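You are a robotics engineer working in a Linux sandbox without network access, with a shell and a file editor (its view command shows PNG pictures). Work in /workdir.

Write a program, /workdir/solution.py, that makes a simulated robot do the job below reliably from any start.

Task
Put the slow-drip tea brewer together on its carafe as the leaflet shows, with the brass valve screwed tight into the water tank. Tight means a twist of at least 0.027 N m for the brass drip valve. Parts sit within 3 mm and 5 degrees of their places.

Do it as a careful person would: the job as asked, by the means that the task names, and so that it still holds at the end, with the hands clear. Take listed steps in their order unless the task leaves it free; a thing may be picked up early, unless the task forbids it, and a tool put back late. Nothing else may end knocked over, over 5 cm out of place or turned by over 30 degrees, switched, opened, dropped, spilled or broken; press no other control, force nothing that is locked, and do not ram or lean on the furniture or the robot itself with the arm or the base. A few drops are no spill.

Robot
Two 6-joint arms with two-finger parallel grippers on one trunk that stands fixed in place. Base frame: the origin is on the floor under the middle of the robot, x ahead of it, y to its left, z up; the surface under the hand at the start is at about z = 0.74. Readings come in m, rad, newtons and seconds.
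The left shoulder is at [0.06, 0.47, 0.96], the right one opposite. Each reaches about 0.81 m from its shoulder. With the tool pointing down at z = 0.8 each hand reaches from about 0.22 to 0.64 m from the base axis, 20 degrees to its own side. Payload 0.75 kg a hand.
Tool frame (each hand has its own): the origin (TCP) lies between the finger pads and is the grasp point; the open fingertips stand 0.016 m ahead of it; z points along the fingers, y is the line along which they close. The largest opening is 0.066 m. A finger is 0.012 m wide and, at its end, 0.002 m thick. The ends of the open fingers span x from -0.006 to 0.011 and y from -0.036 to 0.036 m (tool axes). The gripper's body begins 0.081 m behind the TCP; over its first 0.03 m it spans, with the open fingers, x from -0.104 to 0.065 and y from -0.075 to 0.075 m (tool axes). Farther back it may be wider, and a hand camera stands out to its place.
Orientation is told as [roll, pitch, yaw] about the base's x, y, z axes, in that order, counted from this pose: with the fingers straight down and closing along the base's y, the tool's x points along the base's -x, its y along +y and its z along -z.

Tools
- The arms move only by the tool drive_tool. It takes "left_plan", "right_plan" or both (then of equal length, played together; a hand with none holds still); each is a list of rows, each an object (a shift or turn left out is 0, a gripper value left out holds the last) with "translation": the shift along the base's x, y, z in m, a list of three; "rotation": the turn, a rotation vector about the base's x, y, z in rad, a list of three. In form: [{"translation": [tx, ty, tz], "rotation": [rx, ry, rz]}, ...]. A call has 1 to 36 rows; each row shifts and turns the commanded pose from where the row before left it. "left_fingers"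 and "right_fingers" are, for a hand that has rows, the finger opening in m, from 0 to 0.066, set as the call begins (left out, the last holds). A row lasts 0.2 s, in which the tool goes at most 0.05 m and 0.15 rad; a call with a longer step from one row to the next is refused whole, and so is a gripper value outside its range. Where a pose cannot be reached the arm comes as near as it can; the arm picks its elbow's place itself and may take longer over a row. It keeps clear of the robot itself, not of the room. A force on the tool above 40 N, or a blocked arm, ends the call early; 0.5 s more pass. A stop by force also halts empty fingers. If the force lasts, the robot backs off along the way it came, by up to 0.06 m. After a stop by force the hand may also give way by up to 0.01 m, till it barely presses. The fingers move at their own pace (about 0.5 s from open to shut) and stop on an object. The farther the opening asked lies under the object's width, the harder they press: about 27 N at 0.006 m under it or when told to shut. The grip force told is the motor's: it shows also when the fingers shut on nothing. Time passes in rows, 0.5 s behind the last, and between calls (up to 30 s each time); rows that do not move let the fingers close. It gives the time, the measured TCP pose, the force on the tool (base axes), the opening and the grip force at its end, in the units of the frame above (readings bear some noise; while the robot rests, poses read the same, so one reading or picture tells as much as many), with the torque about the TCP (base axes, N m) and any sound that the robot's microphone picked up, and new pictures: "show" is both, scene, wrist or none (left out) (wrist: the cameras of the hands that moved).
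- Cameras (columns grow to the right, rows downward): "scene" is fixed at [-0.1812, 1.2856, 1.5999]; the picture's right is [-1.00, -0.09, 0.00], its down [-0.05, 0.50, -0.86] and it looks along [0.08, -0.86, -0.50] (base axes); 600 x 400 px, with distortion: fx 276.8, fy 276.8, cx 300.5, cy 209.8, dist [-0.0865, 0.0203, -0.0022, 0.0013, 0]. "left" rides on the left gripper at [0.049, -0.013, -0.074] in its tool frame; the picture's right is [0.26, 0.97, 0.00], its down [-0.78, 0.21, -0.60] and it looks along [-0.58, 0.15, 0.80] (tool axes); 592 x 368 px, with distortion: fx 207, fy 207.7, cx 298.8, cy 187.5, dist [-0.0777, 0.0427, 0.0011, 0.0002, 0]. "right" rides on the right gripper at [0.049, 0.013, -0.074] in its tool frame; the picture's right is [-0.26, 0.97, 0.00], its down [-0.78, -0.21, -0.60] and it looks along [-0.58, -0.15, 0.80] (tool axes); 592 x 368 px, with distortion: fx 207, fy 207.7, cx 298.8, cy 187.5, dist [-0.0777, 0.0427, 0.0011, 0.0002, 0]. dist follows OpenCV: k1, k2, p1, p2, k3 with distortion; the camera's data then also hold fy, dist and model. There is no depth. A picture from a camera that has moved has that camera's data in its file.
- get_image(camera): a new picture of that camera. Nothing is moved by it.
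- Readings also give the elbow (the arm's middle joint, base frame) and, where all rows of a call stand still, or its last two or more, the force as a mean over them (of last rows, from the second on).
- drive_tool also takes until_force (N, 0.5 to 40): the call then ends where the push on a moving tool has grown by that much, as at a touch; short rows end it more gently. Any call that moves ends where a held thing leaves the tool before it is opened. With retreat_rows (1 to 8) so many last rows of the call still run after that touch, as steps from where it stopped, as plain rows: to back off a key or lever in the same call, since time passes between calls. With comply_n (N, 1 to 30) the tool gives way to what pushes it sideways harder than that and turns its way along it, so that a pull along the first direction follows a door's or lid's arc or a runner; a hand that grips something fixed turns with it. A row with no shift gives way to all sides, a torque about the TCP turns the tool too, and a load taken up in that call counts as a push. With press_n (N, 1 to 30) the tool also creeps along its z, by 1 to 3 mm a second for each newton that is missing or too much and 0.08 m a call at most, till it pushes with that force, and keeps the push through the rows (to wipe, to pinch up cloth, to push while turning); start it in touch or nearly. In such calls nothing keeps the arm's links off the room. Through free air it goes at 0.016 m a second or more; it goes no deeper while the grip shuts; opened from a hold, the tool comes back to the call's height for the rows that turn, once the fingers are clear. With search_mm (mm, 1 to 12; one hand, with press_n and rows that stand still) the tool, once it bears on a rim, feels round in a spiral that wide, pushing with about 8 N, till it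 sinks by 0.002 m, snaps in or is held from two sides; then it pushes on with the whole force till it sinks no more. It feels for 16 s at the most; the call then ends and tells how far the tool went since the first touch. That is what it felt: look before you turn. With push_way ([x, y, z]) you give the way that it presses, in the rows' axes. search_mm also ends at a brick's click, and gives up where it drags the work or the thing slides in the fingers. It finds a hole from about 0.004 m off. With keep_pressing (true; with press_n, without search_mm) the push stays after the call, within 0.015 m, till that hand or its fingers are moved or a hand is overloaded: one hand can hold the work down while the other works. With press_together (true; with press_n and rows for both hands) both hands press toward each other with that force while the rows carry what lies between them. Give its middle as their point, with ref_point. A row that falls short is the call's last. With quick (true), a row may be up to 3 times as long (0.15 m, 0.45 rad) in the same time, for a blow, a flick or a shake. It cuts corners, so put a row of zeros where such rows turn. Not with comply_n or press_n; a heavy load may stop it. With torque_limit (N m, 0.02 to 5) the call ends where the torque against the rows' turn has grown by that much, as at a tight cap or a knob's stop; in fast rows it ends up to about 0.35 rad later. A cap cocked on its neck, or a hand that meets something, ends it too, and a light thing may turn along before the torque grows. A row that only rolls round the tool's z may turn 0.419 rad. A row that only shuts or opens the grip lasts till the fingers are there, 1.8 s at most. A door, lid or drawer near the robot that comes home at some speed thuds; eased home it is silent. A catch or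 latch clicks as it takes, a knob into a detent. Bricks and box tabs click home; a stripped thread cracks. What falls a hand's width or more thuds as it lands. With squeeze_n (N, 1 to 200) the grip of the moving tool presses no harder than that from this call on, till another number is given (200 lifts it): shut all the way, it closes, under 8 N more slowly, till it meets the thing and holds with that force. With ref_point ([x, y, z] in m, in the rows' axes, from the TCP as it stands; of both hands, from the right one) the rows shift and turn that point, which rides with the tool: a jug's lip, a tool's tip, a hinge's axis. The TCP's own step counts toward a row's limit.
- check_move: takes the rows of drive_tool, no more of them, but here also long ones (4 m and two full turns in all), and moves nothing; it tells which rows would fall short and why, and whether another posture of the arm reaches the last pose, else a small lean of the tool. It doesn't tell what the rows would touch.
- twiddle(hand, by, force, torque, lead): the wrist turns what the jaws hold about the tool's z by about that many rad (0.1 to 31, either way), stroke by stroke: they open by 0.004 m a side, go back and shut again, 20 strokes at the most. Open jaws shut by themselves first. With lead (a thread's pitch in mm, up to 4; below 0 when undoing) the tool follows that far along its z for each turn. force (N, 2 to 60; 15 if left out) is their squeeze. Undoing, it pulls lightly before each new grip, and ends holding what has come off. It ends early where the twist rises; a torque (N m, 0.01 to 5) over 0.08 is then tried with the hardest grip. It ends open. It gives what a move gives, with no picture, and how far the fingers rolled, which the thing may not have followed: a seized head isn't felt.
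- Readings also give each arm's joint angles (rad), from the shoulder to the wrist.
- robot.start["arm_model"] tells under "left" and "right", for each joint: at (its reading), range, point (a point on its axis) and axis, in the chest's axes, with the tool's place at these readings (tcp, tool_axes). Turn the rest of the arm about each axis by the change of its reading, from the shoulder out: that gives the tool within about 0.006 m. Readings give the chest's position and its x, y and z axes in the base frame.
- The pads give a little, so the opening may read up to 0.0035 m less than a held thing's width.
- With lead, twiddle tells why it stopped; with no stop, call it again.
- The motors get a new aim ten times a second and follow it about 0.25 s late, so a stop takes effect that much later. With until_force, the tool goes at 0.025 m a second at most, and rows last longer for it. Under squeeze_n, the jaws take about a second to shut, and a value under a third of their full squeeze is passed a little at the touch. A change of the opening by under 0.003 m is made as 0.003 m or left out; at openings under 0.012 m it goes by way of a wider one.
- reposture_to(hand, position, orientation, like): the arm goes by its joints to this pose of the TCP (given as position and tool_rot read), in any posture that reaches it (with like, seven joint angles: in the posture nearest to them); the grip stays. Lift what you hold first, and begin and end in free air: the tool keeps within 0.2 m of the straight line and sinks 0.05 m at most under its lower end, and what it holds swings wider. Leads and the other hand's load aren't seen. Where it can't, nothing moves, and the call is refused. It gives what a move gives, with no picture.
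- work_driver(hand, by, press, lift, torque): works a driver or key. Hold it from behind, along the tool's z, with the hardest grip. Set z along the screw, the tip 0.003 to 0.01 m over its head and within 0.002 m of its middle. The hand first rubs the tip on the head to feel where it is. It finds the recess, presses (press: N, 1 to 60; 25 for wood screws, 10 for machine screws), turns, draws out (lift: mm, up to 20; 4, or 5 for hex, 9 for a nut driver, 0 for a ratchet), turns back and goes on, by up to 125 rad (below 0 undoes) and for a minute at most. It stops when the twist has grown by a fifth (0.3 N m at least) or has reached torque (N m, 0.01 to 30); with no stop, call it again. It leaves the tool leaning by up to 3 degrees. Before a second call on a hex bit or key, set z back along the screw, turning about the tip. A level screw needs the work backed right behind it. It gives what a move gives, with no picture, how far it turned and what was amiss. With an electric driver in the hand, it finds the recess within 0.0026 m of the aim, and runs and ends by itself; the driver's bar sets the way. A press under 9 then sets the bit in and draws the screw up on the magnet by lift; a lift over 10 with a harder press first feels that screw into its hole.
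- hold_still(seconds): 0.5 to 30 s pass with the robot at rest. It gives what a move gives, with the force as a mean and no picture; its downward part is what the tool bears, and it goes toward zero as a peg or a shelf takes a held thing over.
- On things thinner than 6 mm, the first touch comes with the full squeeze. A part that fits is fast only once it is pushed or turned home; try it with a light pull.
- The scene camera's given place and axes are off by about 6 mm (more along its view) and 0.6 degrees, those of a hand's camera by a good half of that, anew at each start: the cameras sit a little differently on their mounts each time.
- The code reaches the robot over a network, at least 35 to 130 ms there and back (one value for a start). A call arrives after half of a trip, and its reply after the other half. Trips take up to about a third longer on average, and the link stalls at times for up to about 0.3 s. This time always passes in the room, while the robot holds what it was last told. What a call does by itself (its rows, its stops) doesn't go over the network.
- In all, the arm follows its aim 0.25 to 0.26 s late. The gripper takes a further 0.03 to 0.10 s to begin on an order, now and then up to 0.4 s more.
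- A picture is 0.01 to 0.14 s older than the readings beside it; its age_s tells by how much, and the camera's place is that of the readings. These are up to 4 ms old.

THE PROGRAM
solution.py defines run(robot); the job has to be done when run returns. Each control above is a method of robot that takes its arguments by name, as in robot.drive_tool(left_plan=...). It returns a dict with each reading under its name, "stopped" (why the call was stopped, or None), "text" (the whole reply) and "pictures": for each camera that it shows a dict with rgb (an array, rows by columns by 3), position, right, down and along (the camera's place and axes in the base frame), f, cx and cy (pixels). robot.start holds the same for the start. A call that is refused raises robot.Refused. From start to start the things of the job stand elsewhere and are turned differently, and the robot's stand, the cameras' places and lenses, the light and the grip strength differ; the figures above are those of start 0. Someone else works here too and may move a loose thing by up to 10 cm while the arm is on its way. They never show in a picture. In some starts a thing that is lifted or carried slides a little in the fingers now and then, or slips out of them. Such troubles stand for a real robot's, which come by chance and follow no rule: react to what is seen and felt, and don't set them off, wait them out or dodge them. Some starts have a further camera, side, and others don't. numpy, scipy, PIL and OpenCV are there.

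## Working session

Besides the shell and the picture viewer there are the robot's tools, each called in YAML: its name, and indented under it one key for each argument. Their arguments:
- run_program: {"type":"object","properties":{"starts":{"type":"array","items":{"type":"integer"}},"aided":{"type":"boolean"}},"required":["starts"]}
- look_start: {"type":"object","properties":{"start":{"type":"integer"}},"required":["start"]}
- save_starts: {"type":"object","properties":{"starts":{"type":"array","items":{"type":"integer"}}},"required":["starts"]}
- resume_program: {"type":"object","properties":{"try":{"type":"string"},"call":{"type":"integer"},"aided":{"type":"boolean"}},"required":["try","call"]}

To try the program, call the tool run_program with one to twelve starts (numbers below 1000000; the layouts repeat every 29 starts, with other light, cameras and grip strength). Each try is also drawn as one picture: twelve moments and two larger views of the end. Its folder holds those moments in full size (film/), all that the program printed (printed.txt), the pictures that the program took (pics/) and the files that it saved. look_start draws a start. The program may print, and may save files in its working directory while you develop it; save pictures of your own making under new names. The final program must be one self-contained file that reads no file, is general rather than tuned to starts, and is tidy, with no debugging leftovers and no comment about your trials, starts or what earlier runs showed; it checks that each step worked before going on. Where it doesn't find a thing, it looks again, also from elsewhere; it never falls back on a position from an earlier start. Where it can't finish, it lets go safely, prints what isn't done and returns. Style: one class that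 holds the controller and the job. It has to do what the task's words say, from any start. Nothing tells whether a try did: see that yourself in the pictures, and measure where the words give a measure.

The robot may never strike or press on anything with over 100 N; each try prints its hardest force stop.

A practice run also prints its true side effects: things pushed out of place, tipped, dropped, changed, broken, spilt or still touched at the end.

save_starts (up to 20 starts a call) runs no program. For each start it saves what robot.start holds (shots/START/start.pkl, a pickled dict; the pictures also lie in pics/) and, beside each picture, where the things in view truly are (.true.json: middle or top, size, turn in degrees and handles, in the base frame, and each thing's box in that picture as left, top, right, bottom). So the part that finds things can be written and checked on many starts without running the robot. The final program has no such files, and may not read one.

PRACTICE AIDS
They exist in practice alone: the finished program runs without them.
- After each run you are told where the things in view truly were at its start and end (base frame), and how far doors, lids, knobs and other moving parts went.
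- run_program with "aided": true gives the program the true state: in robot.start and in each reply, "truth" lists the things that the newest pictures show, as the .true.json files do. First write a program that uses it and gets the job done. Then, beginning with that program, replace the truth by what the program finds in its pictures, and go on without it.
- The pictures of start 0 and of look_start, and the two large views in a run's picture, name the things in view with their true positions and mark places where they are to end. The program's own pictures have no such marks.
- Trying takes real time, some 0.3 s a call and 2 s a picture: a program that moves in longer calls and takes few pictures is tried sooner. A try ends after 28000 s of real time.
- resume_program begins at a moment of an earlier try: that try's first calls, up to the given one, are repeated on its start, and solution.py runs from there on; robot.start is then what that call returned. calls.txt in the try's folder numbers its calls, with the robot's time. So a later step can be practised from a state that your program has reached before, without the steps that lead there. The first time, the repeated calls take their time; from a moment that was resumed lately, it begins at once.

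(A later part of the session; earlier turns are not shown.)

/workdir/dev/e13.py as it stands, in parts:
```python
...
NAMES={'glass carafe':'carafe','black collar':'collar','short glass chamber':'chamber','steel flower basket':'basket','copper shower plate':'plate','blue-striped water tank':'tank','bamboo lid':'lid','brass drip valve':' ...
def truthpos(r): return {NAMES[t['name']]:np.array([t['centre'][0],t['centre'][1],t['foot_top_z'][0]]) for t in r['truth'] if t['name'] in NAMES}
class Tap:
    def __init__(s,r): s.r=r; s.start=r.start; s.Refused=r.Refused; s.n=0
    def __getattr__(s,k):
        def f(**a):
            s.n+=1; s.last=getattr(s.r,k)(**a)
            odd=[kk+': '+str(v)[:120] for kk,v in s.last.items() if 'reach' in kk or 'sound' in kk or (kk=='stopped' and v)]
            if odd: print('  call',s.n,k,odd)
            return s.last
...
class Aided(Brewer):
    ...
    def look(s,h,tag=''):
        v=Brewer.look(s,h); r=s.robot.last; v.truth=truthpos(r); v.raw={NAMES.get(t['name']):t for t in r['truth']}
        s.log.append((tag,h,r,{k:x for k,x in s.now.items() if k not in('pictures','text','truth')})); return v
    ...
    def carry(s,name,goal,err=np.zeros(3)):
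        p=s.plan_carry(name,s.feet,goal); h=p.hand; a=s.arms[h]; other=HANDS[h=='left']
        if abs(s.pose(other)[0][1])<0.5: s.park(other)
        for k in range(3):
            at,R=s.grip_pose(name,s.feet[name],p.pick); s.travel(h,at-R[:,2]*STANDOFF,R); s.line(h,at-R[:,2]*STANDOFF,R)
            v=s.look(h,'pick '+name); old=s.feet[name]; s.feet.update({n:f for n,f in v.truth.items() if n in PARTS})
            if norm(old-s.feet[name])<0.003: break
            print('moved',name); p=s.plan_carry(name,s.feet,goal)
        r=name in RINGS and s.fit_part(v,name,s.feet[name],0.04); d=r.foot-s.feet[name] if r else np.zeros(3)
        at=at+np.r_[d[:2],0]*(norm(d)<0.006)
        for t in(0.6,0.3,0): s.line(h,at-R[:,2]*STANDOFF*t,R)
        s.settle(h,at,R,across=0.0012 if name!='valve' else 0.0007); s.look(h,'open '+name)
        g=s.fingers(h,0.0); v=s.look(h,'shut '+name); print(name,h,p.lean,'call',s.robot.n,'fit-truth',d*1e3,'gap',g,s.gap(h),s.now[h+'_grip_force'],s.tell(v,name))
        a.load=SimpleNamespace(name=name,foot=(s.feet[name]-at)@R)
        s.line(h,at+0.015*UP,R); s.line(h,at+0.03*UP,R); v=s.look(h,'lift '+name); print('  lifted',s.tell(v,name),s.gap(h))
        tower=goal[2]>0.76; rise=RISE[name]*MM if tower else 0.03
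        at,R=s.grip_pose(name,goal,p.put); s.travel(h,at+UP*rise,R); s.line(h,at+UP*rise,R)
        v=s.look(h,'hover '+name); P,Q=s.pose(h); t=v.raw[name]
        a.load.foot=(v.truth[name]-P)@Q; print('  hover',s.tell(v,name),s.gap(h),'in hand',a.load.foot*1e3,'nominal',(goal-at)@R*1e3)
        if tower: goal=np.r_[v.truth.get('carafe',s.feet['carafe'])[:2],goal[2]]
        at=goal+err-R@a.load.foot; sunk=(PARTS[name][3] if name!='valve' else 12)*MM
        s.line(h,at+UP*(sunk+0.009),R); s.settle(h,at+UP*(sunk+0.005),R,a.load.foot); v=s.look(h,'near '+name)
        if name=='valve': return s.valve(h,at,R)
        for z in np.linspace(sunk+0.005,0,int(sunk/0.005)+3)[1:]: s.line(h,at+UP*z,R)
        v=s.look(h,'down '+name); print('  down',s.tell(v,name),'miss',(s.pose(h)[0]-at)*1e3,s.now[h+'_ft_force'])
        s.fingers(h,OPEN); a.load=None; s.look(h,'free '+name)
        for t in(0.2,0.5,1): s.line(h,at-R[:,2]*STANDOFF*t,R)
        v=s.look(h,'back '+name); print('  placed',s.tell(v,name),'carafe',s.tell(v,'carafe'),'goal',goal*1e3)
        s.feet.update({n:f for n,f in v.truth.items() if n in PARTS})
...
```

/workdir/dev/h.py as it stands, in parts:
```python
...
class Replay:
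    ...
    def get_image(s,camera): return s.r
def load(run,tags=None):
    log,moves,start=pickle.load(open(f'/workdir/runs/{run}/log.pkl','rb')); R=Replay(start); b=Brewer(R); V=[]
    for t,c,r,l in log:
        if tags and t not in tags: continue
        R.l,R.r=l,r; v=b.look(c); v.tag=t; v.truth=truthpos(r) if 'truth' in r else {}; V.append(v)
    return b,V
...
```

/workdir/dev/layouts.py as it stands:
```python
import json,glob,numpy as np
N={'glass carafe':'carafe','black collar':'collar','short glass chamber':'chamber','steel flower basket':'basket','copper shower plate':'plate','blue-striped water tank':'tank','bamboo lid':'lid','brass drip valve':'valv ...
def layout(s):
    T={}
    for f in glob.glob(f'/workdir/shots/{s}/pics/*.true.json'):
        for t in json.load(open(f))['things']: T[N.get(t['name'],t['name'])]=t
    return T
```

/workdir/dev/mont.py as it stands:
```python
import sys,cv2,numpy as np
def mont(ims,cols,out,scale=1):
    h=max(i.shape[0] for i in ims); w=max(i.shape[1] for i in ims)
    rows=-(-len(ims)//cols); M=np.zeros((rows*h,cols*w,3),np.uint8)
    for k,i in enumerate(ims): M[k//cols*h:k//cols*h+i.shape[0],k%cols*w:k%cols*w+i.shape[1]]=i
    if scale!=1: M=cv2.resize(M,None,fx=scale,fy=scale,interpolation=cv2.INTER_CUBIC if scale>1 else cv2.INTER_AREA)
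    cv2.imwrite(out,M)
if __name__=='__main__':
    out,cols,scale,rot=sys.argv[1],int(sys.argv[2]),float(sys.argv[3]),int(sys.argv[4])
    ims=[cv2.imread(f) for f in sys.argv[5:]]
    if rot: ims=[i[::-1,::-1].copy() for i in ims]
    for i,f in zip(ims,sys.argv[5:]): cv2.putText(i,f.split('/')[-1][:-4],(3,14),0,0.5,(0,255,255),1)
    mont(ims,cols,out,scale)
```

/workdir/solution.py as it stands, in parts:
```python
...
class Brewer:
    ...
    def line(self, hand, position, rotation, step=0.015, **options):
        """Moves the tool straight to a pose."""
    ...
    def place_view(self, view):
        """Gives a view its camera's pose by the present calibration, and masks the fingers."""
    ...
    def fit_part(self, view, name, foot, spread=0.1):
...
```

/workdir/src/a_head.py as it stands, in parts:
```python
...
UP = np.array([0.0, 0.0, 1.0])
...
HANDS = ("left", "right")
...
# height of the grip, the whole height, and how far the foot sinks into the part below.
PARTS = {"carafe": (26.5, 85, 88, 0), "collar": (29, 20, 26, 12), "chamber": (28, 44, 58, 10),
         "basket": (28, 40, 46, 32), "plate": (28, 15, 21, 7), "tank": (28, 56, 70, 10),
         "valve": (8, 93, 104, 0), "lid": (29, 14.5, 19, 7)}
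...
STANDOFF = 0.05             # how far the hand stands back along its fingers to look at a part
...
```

```bash
cd /workdir; cut -c1-260 runs/016_start5/printed.txt | head -32
```

```text
site [301.3  49.3]
carafe left 0 call 63 fit-truth [-6.  -0.5 -3.6] gap 0.0 0.0 19.6 ([0.316, 0.004, 0.784], [0.74, 0.828], 0)
  lifted ([0.315, 0.004, 0.784], [0.74, 0.828], 0) 0.0
  hover ([0.316, 0.006, 0.784], [0.74, 0.828], 0) 0.0 in hand [-42.1 -11.  122.5] nominal [ 3.  0. 94.]
  down ([0.316, 0.006, 0.784], [0.74, 0.828], 0) miss [-0.9  1.1 -3.2] [0.1, -1.8, 4.2]
  placed ([0.316, 0.006, 0.784], [0.74, 0.828], 0) carafe ([0.316, 0.006, 0.784], [0.74, 0.828], 0) goal [301.3  49.3 740. ]
collar left 0 call 104 fit-truth [-1.1 -1.  -1.1] gap 0.0564 0.0564 28.6 ([0.415, 0.242, 0.753], [0.74, 0.766], 0)
  lifted ([0.418, 0.243, 0.785], [0.772, 0.798], 0) 0.0564
  hover ([0.318, 0.007, 0.86], [0.847, 0.873], 0) 0.0564 in hand [ 4.2  2.6 28.1] nominal [ 3.  0. 29.]
  down ([0.317, 0.004, 0.841], [0.828, 0.854], 0) miss [ 1.  -1.5 11.9] [-1.0, -1.0, 20.4]
  placed ([0.317, 0.004, 0.841], [0.827, 0.854], 1) carafe ([0.316, 0.006, 0.784], [0.74, 0.828], 0) goal [316.   6. 816.]
chamber left 0.15 call 150 fit-truth [-0.9 -0.2 -2. ] gap 0.0554 0.0554 27.7 ([0.488, 0.041, 0.769], [0.74, 0.798], 0)
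  lifted ([0.488, 0.041, 0.8], [0.771, 0.829], 0) 0.0554
  hover ([0.317, 0.01, 0.893], [0.864, 0.923], 0) 0.0554 in hand [12.6  2.5 52.5] nominal [ 9.6  0.  52.5]
  down ([0.318, 0.003, 0.871], [0.842, 0.901], 1) miss [ 1.4 -2.5  9.2] [1.6, -5.6, 19.1]
  placed ([0.317, 0.004, 0.871], [0.842, 0.9], 1) carafe ([0.317, 0.006, 0.784], [0.74, 0.828], 0) goal [316.   6. 832.]
basket left 0 call 191 fit-truth [-2.3  1.7 -0.1] gap 0.0 0.0 21.6 ([0.538, 0.361, 0.763], [0.74, 0.786], 0)
  lifted ([0.538, 0.361, 0.763], [0.74, 0.786], 0) 0.0
  hover ([0.538, 0.361, 0.763], [0.74, 0.786], 0) 0.0 in hand [205.1 367.1 212. ] nominal [ 3.  0. 49.]
  call 209 drive_tool ["left hand out of reach, approached as far as the arm can: row 10 (row 10: the arm would meet the robot's body; short by 0.03 m and 0.0 rad)"]
  call 210 drive_tool ["left hand out of reach, approached as far as the arm can: row 26 (row 26: the arm would meet the robot's body; short by 0.004 m and 0.0 rad)"]
  call 211 drive_tool ["left hand out of reach, approached as far as the arm can: row 23 (row 23: the arm would meet the robot's body; short by 0.004 m and 0.0 rad)"]
  call 212 drive_tool ["left hand out of reach, approached as far as the arm can: row 21 (row 21: the arm would meet the robot's body; short by 0.007 m and 0.0 rad)"]
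  call 213 drive_tool ["left hand out of reach, approached as far as the arm can: row 21 (row 21: the arm would meet the robot's body; short by 0.018 m and 0.0 rad)"]
  call 214 drive_tool ["left hand out of reach, approached as far as the arm can: row 20 (row 20: the arm would meet the robot's body; short by 0.012 m and 0.0 rad)"]
  call 215 drive_tool ["left hand out of reach, approached as far as the arm can: row 20 (row 20: the arm would meet the robot's body; short by 0.018 m and 0.0 rad)"]
  call 216 drive_tool ["left hand out of reach, approached as far as the arm can: row 19 (row 19: the arm would meet the robot's body; short by 0.005 m and 0.0 rad)"]
  down ([0.538, 0.361, 0.763], [0.74, 0.786], 0) miss [ -22.8  556.9 -220.5] [-1.1, -14.5, 0.2]
  call 222 drive_tool ["left hand out of reach, approached as far as the arm can: row 18 (row 18: the arm would meet the robot's body; short by 0.006 m and 0.0 rad)"]
  call 223 drive_tool ["left hand out of reach, approached as far as the arm can: row 19 (row 19: the arm would meet the robot's body; short by 0.023 m and 0.0 rad)"]
  call 224 drive_tool ["left hand out of reach, approached as far as the arm can: row 21 (row 21: the arm would meet the robot's body; short by 0.008 m and 0.0 rad)"]
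  placed ([0.538, 0.361, 0.763], [0.74, 0.786], 0) carafe ([0.317, 0.006, 0.784], [0.74, 0.828], 0) goal [317.   6. 858.]
```

View /workdir/runs/016_start5/film.png

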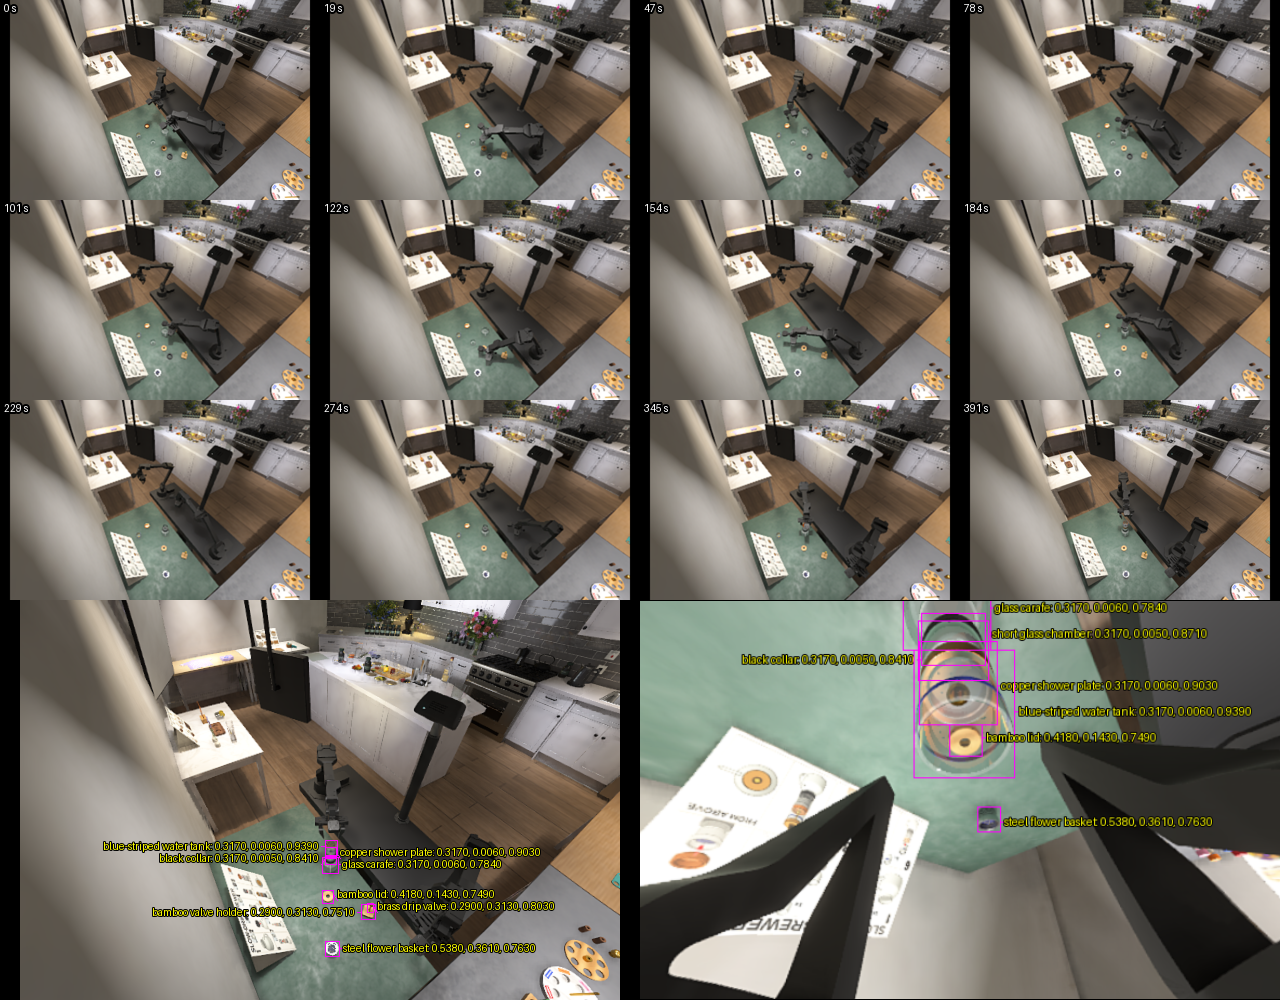

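```bash
cd /workdir/dev; cat > show.py <<'E'
import sys,pickle,cv2,numpy as np,re
from mont import mont
log=pickle.load(open(f'/workdir/runs/{sys.argv[1]}/log.pkl','rb'))[0]; ims=[]
for k,(t,h,r,l) in enumerate(log):
    if re.search(sys.argv[2],f'{t} #{k};'):
        im=r['pictures'][h]['rgb'][::-1,::-1,::-1][60:,130:462].astype(np.float32); im=cv2.resize((255*(im/255)**0.75).astype(np.uint8),None,fx=1.4,fy=1.4,interpolation=cv2.INTER_CUBIC)
        cv2.putText(im,f'{k} {t} {h[0]}',(3,14),0,0.5,(0,255,255),1); ims.append(im)
mont(ims,4,'/workdir/pics/m.png',float(sys.argv[3]) if len(sys.argv)>3 else 1)
E
python show.py 016_start5 '(pick|open|shut) carafe|collar'
```

```text
(no output)
```

View /workdir/pics/m.png

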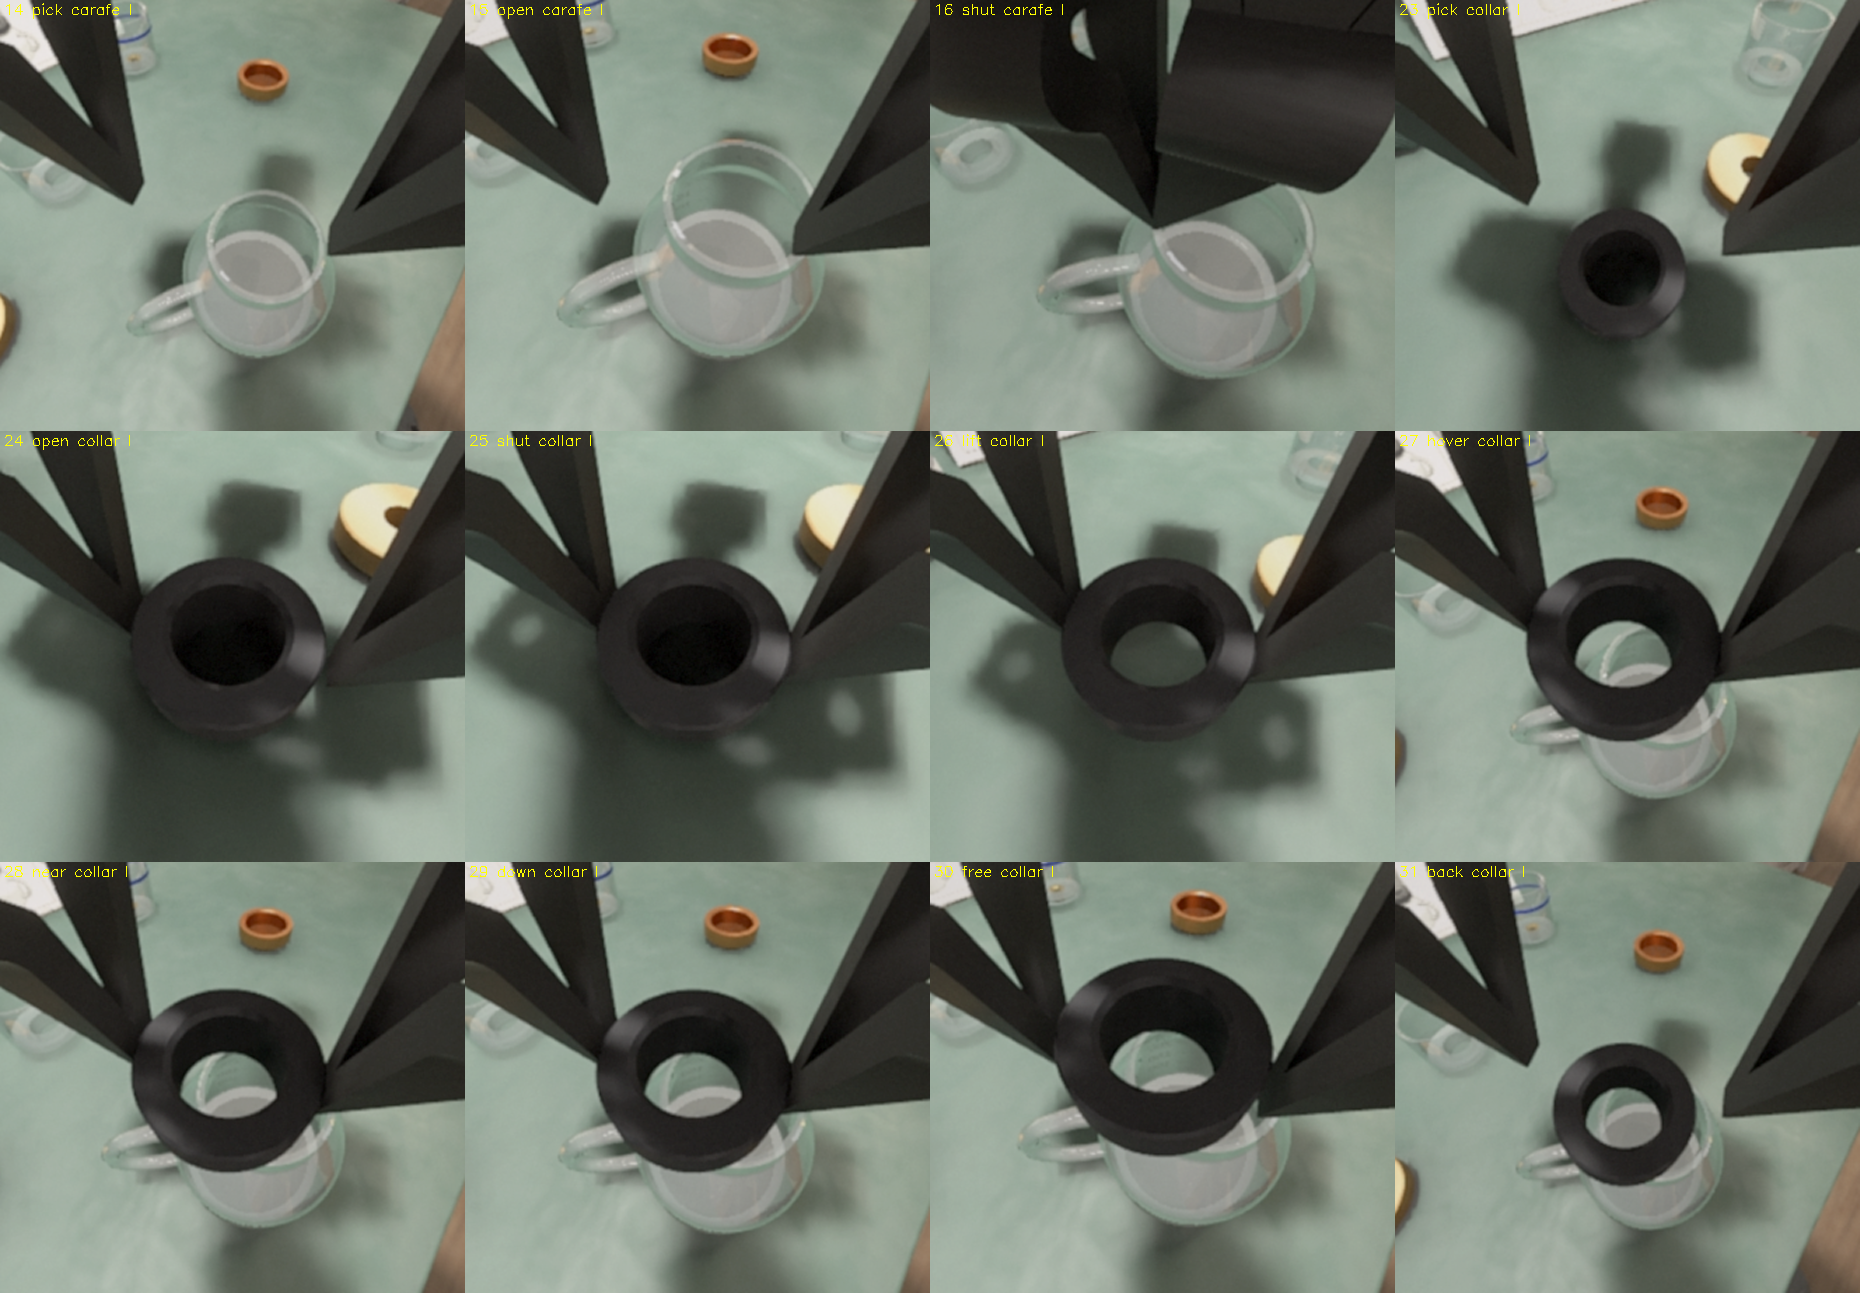

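```bash
cd /workdir; python - <<'E'
import re
new='''def truthpos(r):
    o={}
    for t in r['truth']:
        if t['name'] in NAMES:
            n=NAMES[t['name']]; o[n]=np.array([t['centre'][0],t['centre'][1],t['foot_top_z'][0]])
            if n=='carafe': a=np.radians(t['yaw']); o[n]-=0.0165*np.array([np.cos(a),np.sin(a),0])
    return o
'''
for f in('dev/h.py','dev/e13.py'):
    s=open(f).read(); s=re.sub(r'def truthpos\(r\):.*\n',new,s); open(f,'w').write(s)
s=open('dev/layouts.py').read()
s=s.replace("    return T","    c=T['carafe']; a=np.radians(c['yaw']); c['centre']=[c['centre'][0]-.0165*np.cos(a),c['centre'][1]-.0165*np.sin(a),c['centre'][2]]\n    return T"); open('dev/layouts.py','w').write(s)
s=open('dev/e13.py').read()
s=s.replace("s.look(h,'open '+name)\n","v=s.look(h,'open '+name)\n        if name not in v.truth or norm(v.truth[name]-s.feet[name])>0.01:\n            print('moved late',name); s.line(h,at-R[:,2]*STANDOFF,R); s.line(h,at-R[:,2]*STANDOFF+0.06*UP,R); s.feet.update(truthpos(s.robot.get_image(camera='scene'))); s.feet.pop('holder',0); return s.carry(name,goal,err)\n")
open('dev/e13.py','w').write(s)
s=open('src/a_head.py').read()
s=s.replace('"chamber": (28, 44, 58, 10)','"chamber": (28, 44, 58, 12)').replace('"tank": (28, 56, 70, 10)','"tank": (28, 56, 70, 10)')
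open('src/a_head.py','w').write(s)
E
cd dev; python - <<'E'
from h import *
b,V=load('011_start5',['survey']); cal=pickle.load(open('cal11.pkl','rb'))['011_start5']
for h in HANDS: b.arms[h].offsets,b.arms[h].mount=cal[h][:6],cal[h][6:]
for v in V:
    b.place_view(v)
    if 'carafe' in v.truth:
        r=b.fit_part(v,'carafe',v.truth['carafe'],0.1)
        if r: print(round(r.score,2),round(r.free,2),(r.foot-v.truth['carafe'])*1e3)
E
cd ..; cat src/[a-y]_*.py dev/e13.py > solution.py
```

```text
0.31 0.79 [  4.4  16.  -30.8]
0.85 1.0 [-1.2 -0.4  4.4]
0.34 0.71 [  0.8 -25.2  -7.5]
0.55 0.62 [ 1.3 -1.8  2.7]
```

run_program:
  starts: [5]
  aided: true

```text
start 5: the program ran to its end; ended at 406 s after 324 calls; force stops 0; side effects: db valve is still touched; picture: runs/017_start5/film.png
truly, at the start (base frame, m): glass carafe middle [0.313, 0.006, 0.784], turned 69.0 degrees; black collar middle [0.415, 0.243, 0.753], turned 7.0 degrees; short glass chamber middle [0.487, 0.039, 0.769], turned 169.0 degrees; steel flower basket middle [0.594, 0.312, 0.763], turned -119.0 degrees; copper shower plate middle [0.442, -0.182, 0.75], turned -1.0 degrees; blue-striped water tank middle [0.581, -0.107, 0.775], turned 93.0 degrees; bamboo lid middle [0.418, 0.143, 0.749], turned 160.0 degrees; brass drip valve middle [0.29, 0.313, 0.803], turned -53.0 degrees; bamboo valve holder middle [0.29, 0.313, 0.751], turned -53.0 degrees
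truly, at the end (base frame, m): glass carafe middle [0.307, 0.066, 0.784], turned 72.0 degrees; black collar middle [0.302, 0.05, 0.831], turned -3.0 degrees; short glass chamber middle [0.302, 0.05, 0.861], turned 154.0 degrees; steel flower basket middle [0.59, 0.307, 0.763], turned -119.0 degrees; copper shower plate middle [0.302, 0.05, 0.893], turned 27.0 degrees; blue-striped water tank middle [0.302, 0.049, 0.929], turned 121.0 degrees; bamboo lid middle [0.418, 0.143, 0.749], turned 160.0 degrees; brass drip valve middle [0.302, 0.051, 0.98], turned -75.0 degrees; bamboo valve holder middle [0.289, 0.313, 0.751], turned -53.0 degrees
 lifted ([0.59, 0.307, 0.763], [0.74, 0.786], 0) 0.0
  hover ([0.59, 0.307, 0.763], [0.74, 0.786], 0) 0.0 in hand [ 85.  370.2 222.3] nominal [ 3. -0. 49.]
  call 186 drive_tool ['left hand out of reach, approached as far as the arm can: row 13 (row 13: the arm is stretched; short by 0.005 m and 0.0 rad)']
  call 202 drive_tool ["left hand out of reach, approached as far as the arm can: row 10 (row 10: the arm would meet the robot's body; short by 0.008 m and 0.0 rad)"]
  down ([0.59, 0.307, 0.763], [0.74, 0.786], 0) miss [  24.   488.9 -228.2] [-2.0, -11.8, -4.5]
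  call 208 drive_tool ["left hand out of reach, approached as far as the arm can: row 36 (row 36: the arm would meet the robot's body; short by 0.041 m and 0.0 rad)"]
  call 209 drive_tool ["left hand out of reach, approached as far as the arm can: row 35 (row 35: the arm would meet the robot's body; short by 0.031 m and 0.0 rad)"]
  call 210 drive_tool ["left hand out of reach, approached as far as the arm can: row 36 (row 36: the arm would meet the robot's body; short by 0.034 m and 0.0 rad)"]
  placed ([0.59, 0.307, 0.763], [0.74, 0.786], 0) carafe ([0.307, 0.066, 0.784], [0.74, 0.828], 0) goal [301.9  50.3 856. ]
plate right 0.15 call 226 fit-truth [ 2.6  2.1 -1.2] gap 0.0551 0.0551 28.2 ([0.442, -0.179, 0.751], [0.74, 0.761], 0)
  lifted ([0.443, -0.181, 0.784], [0.773, 0.795], 0) 0.0551
  hover ([0.302, 0.049, 0.93], [0.919, 0.94], 0) 0.0551 in hand [ 4.7  1.1 22.6] nominal [ 5.2  0.  23.8]
  down ([0.302, 0.051, 0.905], [0.894, 0.915], 0) miss [ 0.2  0.5 -0.7] [-1.3, -2.3, 3.4]
  placed ([0.302, 0.051, 0.893], [0.883, 0.904], 0) carafe ([0.307, 0.066, 0.784], [0.74, 0.828], 0) goal [301.9  50.3 895. ]
tank right 0.3 call 265 fit-truth [2.3 1.9 2. ] gap 0.0551 0.0551 27.7 ([0.582, -0.107, 0.775], [0.74, 0.81], 0)
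  lifted ([0.582, -0.109, 0.807], [0.771, 0.842], 0) 0.0551
  hover ([0.301, 0.052, 0.969], [0.934, 1.004], 0) 0.0548 in hand [19.2  1.4 65.7] nominal [19.5 -0.  62.5]
  down ([0.302, 0.05, 0.939], [0.904, 0.974], 0) miss [-0.  -0.6 -1.5] [2.3, 4.1, 4.6]
  placed ([0.302, 0.049, 0.929], [0.894, 0.964], 0) carafe ([0.307, 0.066, 0.784], [0.74, 0.828], 0) goal [301.9  50.3 906. ]
valve left 0 call 311 fit-truth [0. 0. 0.] gap 0.0145 0.0145 28.1 ([0.29, 0.313, 0.803], [0.751, 0.855], 1)
  lifted ([0.289, 0.314, 0.819], [0.767, 0.872], 3) 0.0145
  hover ([0.303, 0.051, 1.022], [0.97, 1.075], 1) 0.0145 in hand [  4.6   1.2 117.6] nominal [  3.  -0. 102.]
valve near at call 324
trouble
```

```bash
cd /workdir; cut -c1-200 runs/017_start5/printed.txt | head -22
```

```text
site [301.3  49.3]
carafe left 0 call 63 fit-truth [-1.9 -0.5  2.2] gap 0.0548 0.0548 27.7 ([0.315, 0.007, 0.785], [0.741, 0.829], 0)
  lifted ([0.311, 0.008, 0.811], [0.766, 0.856], 1) 0.0548
  hover ([0.309, 0.067, 0.815], [0.77, 0.859], 1) 0.0548 in hand [ 4.   2.8 95.3] nominal [ 3.  0. 94.]
  down ([0.307, 0.066, 0.784], [0.74, 0.829], 0) miss [ 1.1  0.7 -0.5] [2.1, -3.7, 3.9]
  placed ([0.307, 0.066, 0.784], [0.74, 0.828], 0) carafe ([0.307, 0.066, 0.784], [0.74, 0.828], 0) goal [301.3  49.3 740. ]
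collar left 0 call 101 fit-truth [-1.7  0.3  1.3] gap 0.0564 0.0564 28.1 ([0.416, 0.243, 0.753], [0.74, 0.766], 0)
  lifted ([0.415, 0.245, 0.785], [0.771, 0.798], 1) 0.0564
  hover ([0.303, 0.053, 0.86], [0.846, 0.873], 1) 0.0564 in hand [ 3.9  2.2 29.2] nominal [ 3. -0. 29.]
  down ([0.302, 0.051, 0.831], [0.818, 0.844], 0) miss [ 0.1 -0.2  1.1] [0.8, -2.8, 10.1]
  placed ([0.302, 0.051, 0.831], [0.818, 0.844], 0) carafe ([0.307, 0.066, 0.784], [0.74, 0.828], 0) goal [301.9  50.3 816. ]
chamber left 0.15 call 139 fit-truth [-0.9 -0.4 -1.6] gap 0.0548 0.0548 27.9 ([0.487, 0.039, 0.769], [0.74, 0.798], 0)
  lifted ([0.487, 0.041, 0.799], [0.769, 0.828], 1) 0.0548
  hover ([0.303, 0.053, 0.882], [0.853, 0.911], 1) 0.0545 in hand [11.6  2.5 55.2] nominal [ 9.6 -0.  52.5]
  down ([0.302, 0.05, 0.861], [0.832, 0.89], 0) miss [ 0.5 -0.5  1.8] [3.8, -6.2, 12.2]
  placed ([0.302, 0.05, 0.861], [0.832, 0.89], 0) carafe ([0.307, 0.066, 0.784], [0.74, 0.828], 0) goal [301.9  50.3 830. ]
basket left 0 call 177 fit-truth [-2.2  1.8 -0.8] gap 0.0535 0.0535 28.6 ([0.594, 0.313, 0.763], [0.74, 0.786], 0)
  call 180 drive_tool ['stopped: stopped in row 1 (left hand): the held thing left the tool; the commanded pose is now the measured one']
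  lifted ([0.59, 0.307, 0.763], [0.74, 0.786], 0) 0.0
  hover ([0.59, 0.307, 0.763], [0.74, 0.786], 0) 0.0 in hand [ 85.  370.2 222.3] nominal [ 3. -0. 49.]
  call 186 drive_tool ['left hand out of reach, approached as far as the arm can: row 13 (row 13: the arm is stretched; short by 0.005 m and 0.0 rad)']
  call 202 drive_tool ["left hand out of reach, approached as far as the arm can: row 10 (row 10: the arm would meet the robot's body; short by 0.008 m and 0.0 rad)"]
```

```bash
cd /workdir/dev; python show.py 016_start5 '(pick|open|shut|lift) basket'; cp ../pics/m.png ../pics/m1.png; python show.py 017_start5 '(pick|open|shut|lift) (basket|valve)|(hover|near) valve|(near|back) tank'; python -c "
import cv2,numpy as np
cv2.imwrite('../pics/m.png',np.vstack([cv2.imread('../pics/m1.png'),cv2.imread('../pics/m.png')]))"
```

```text
(no output)
```

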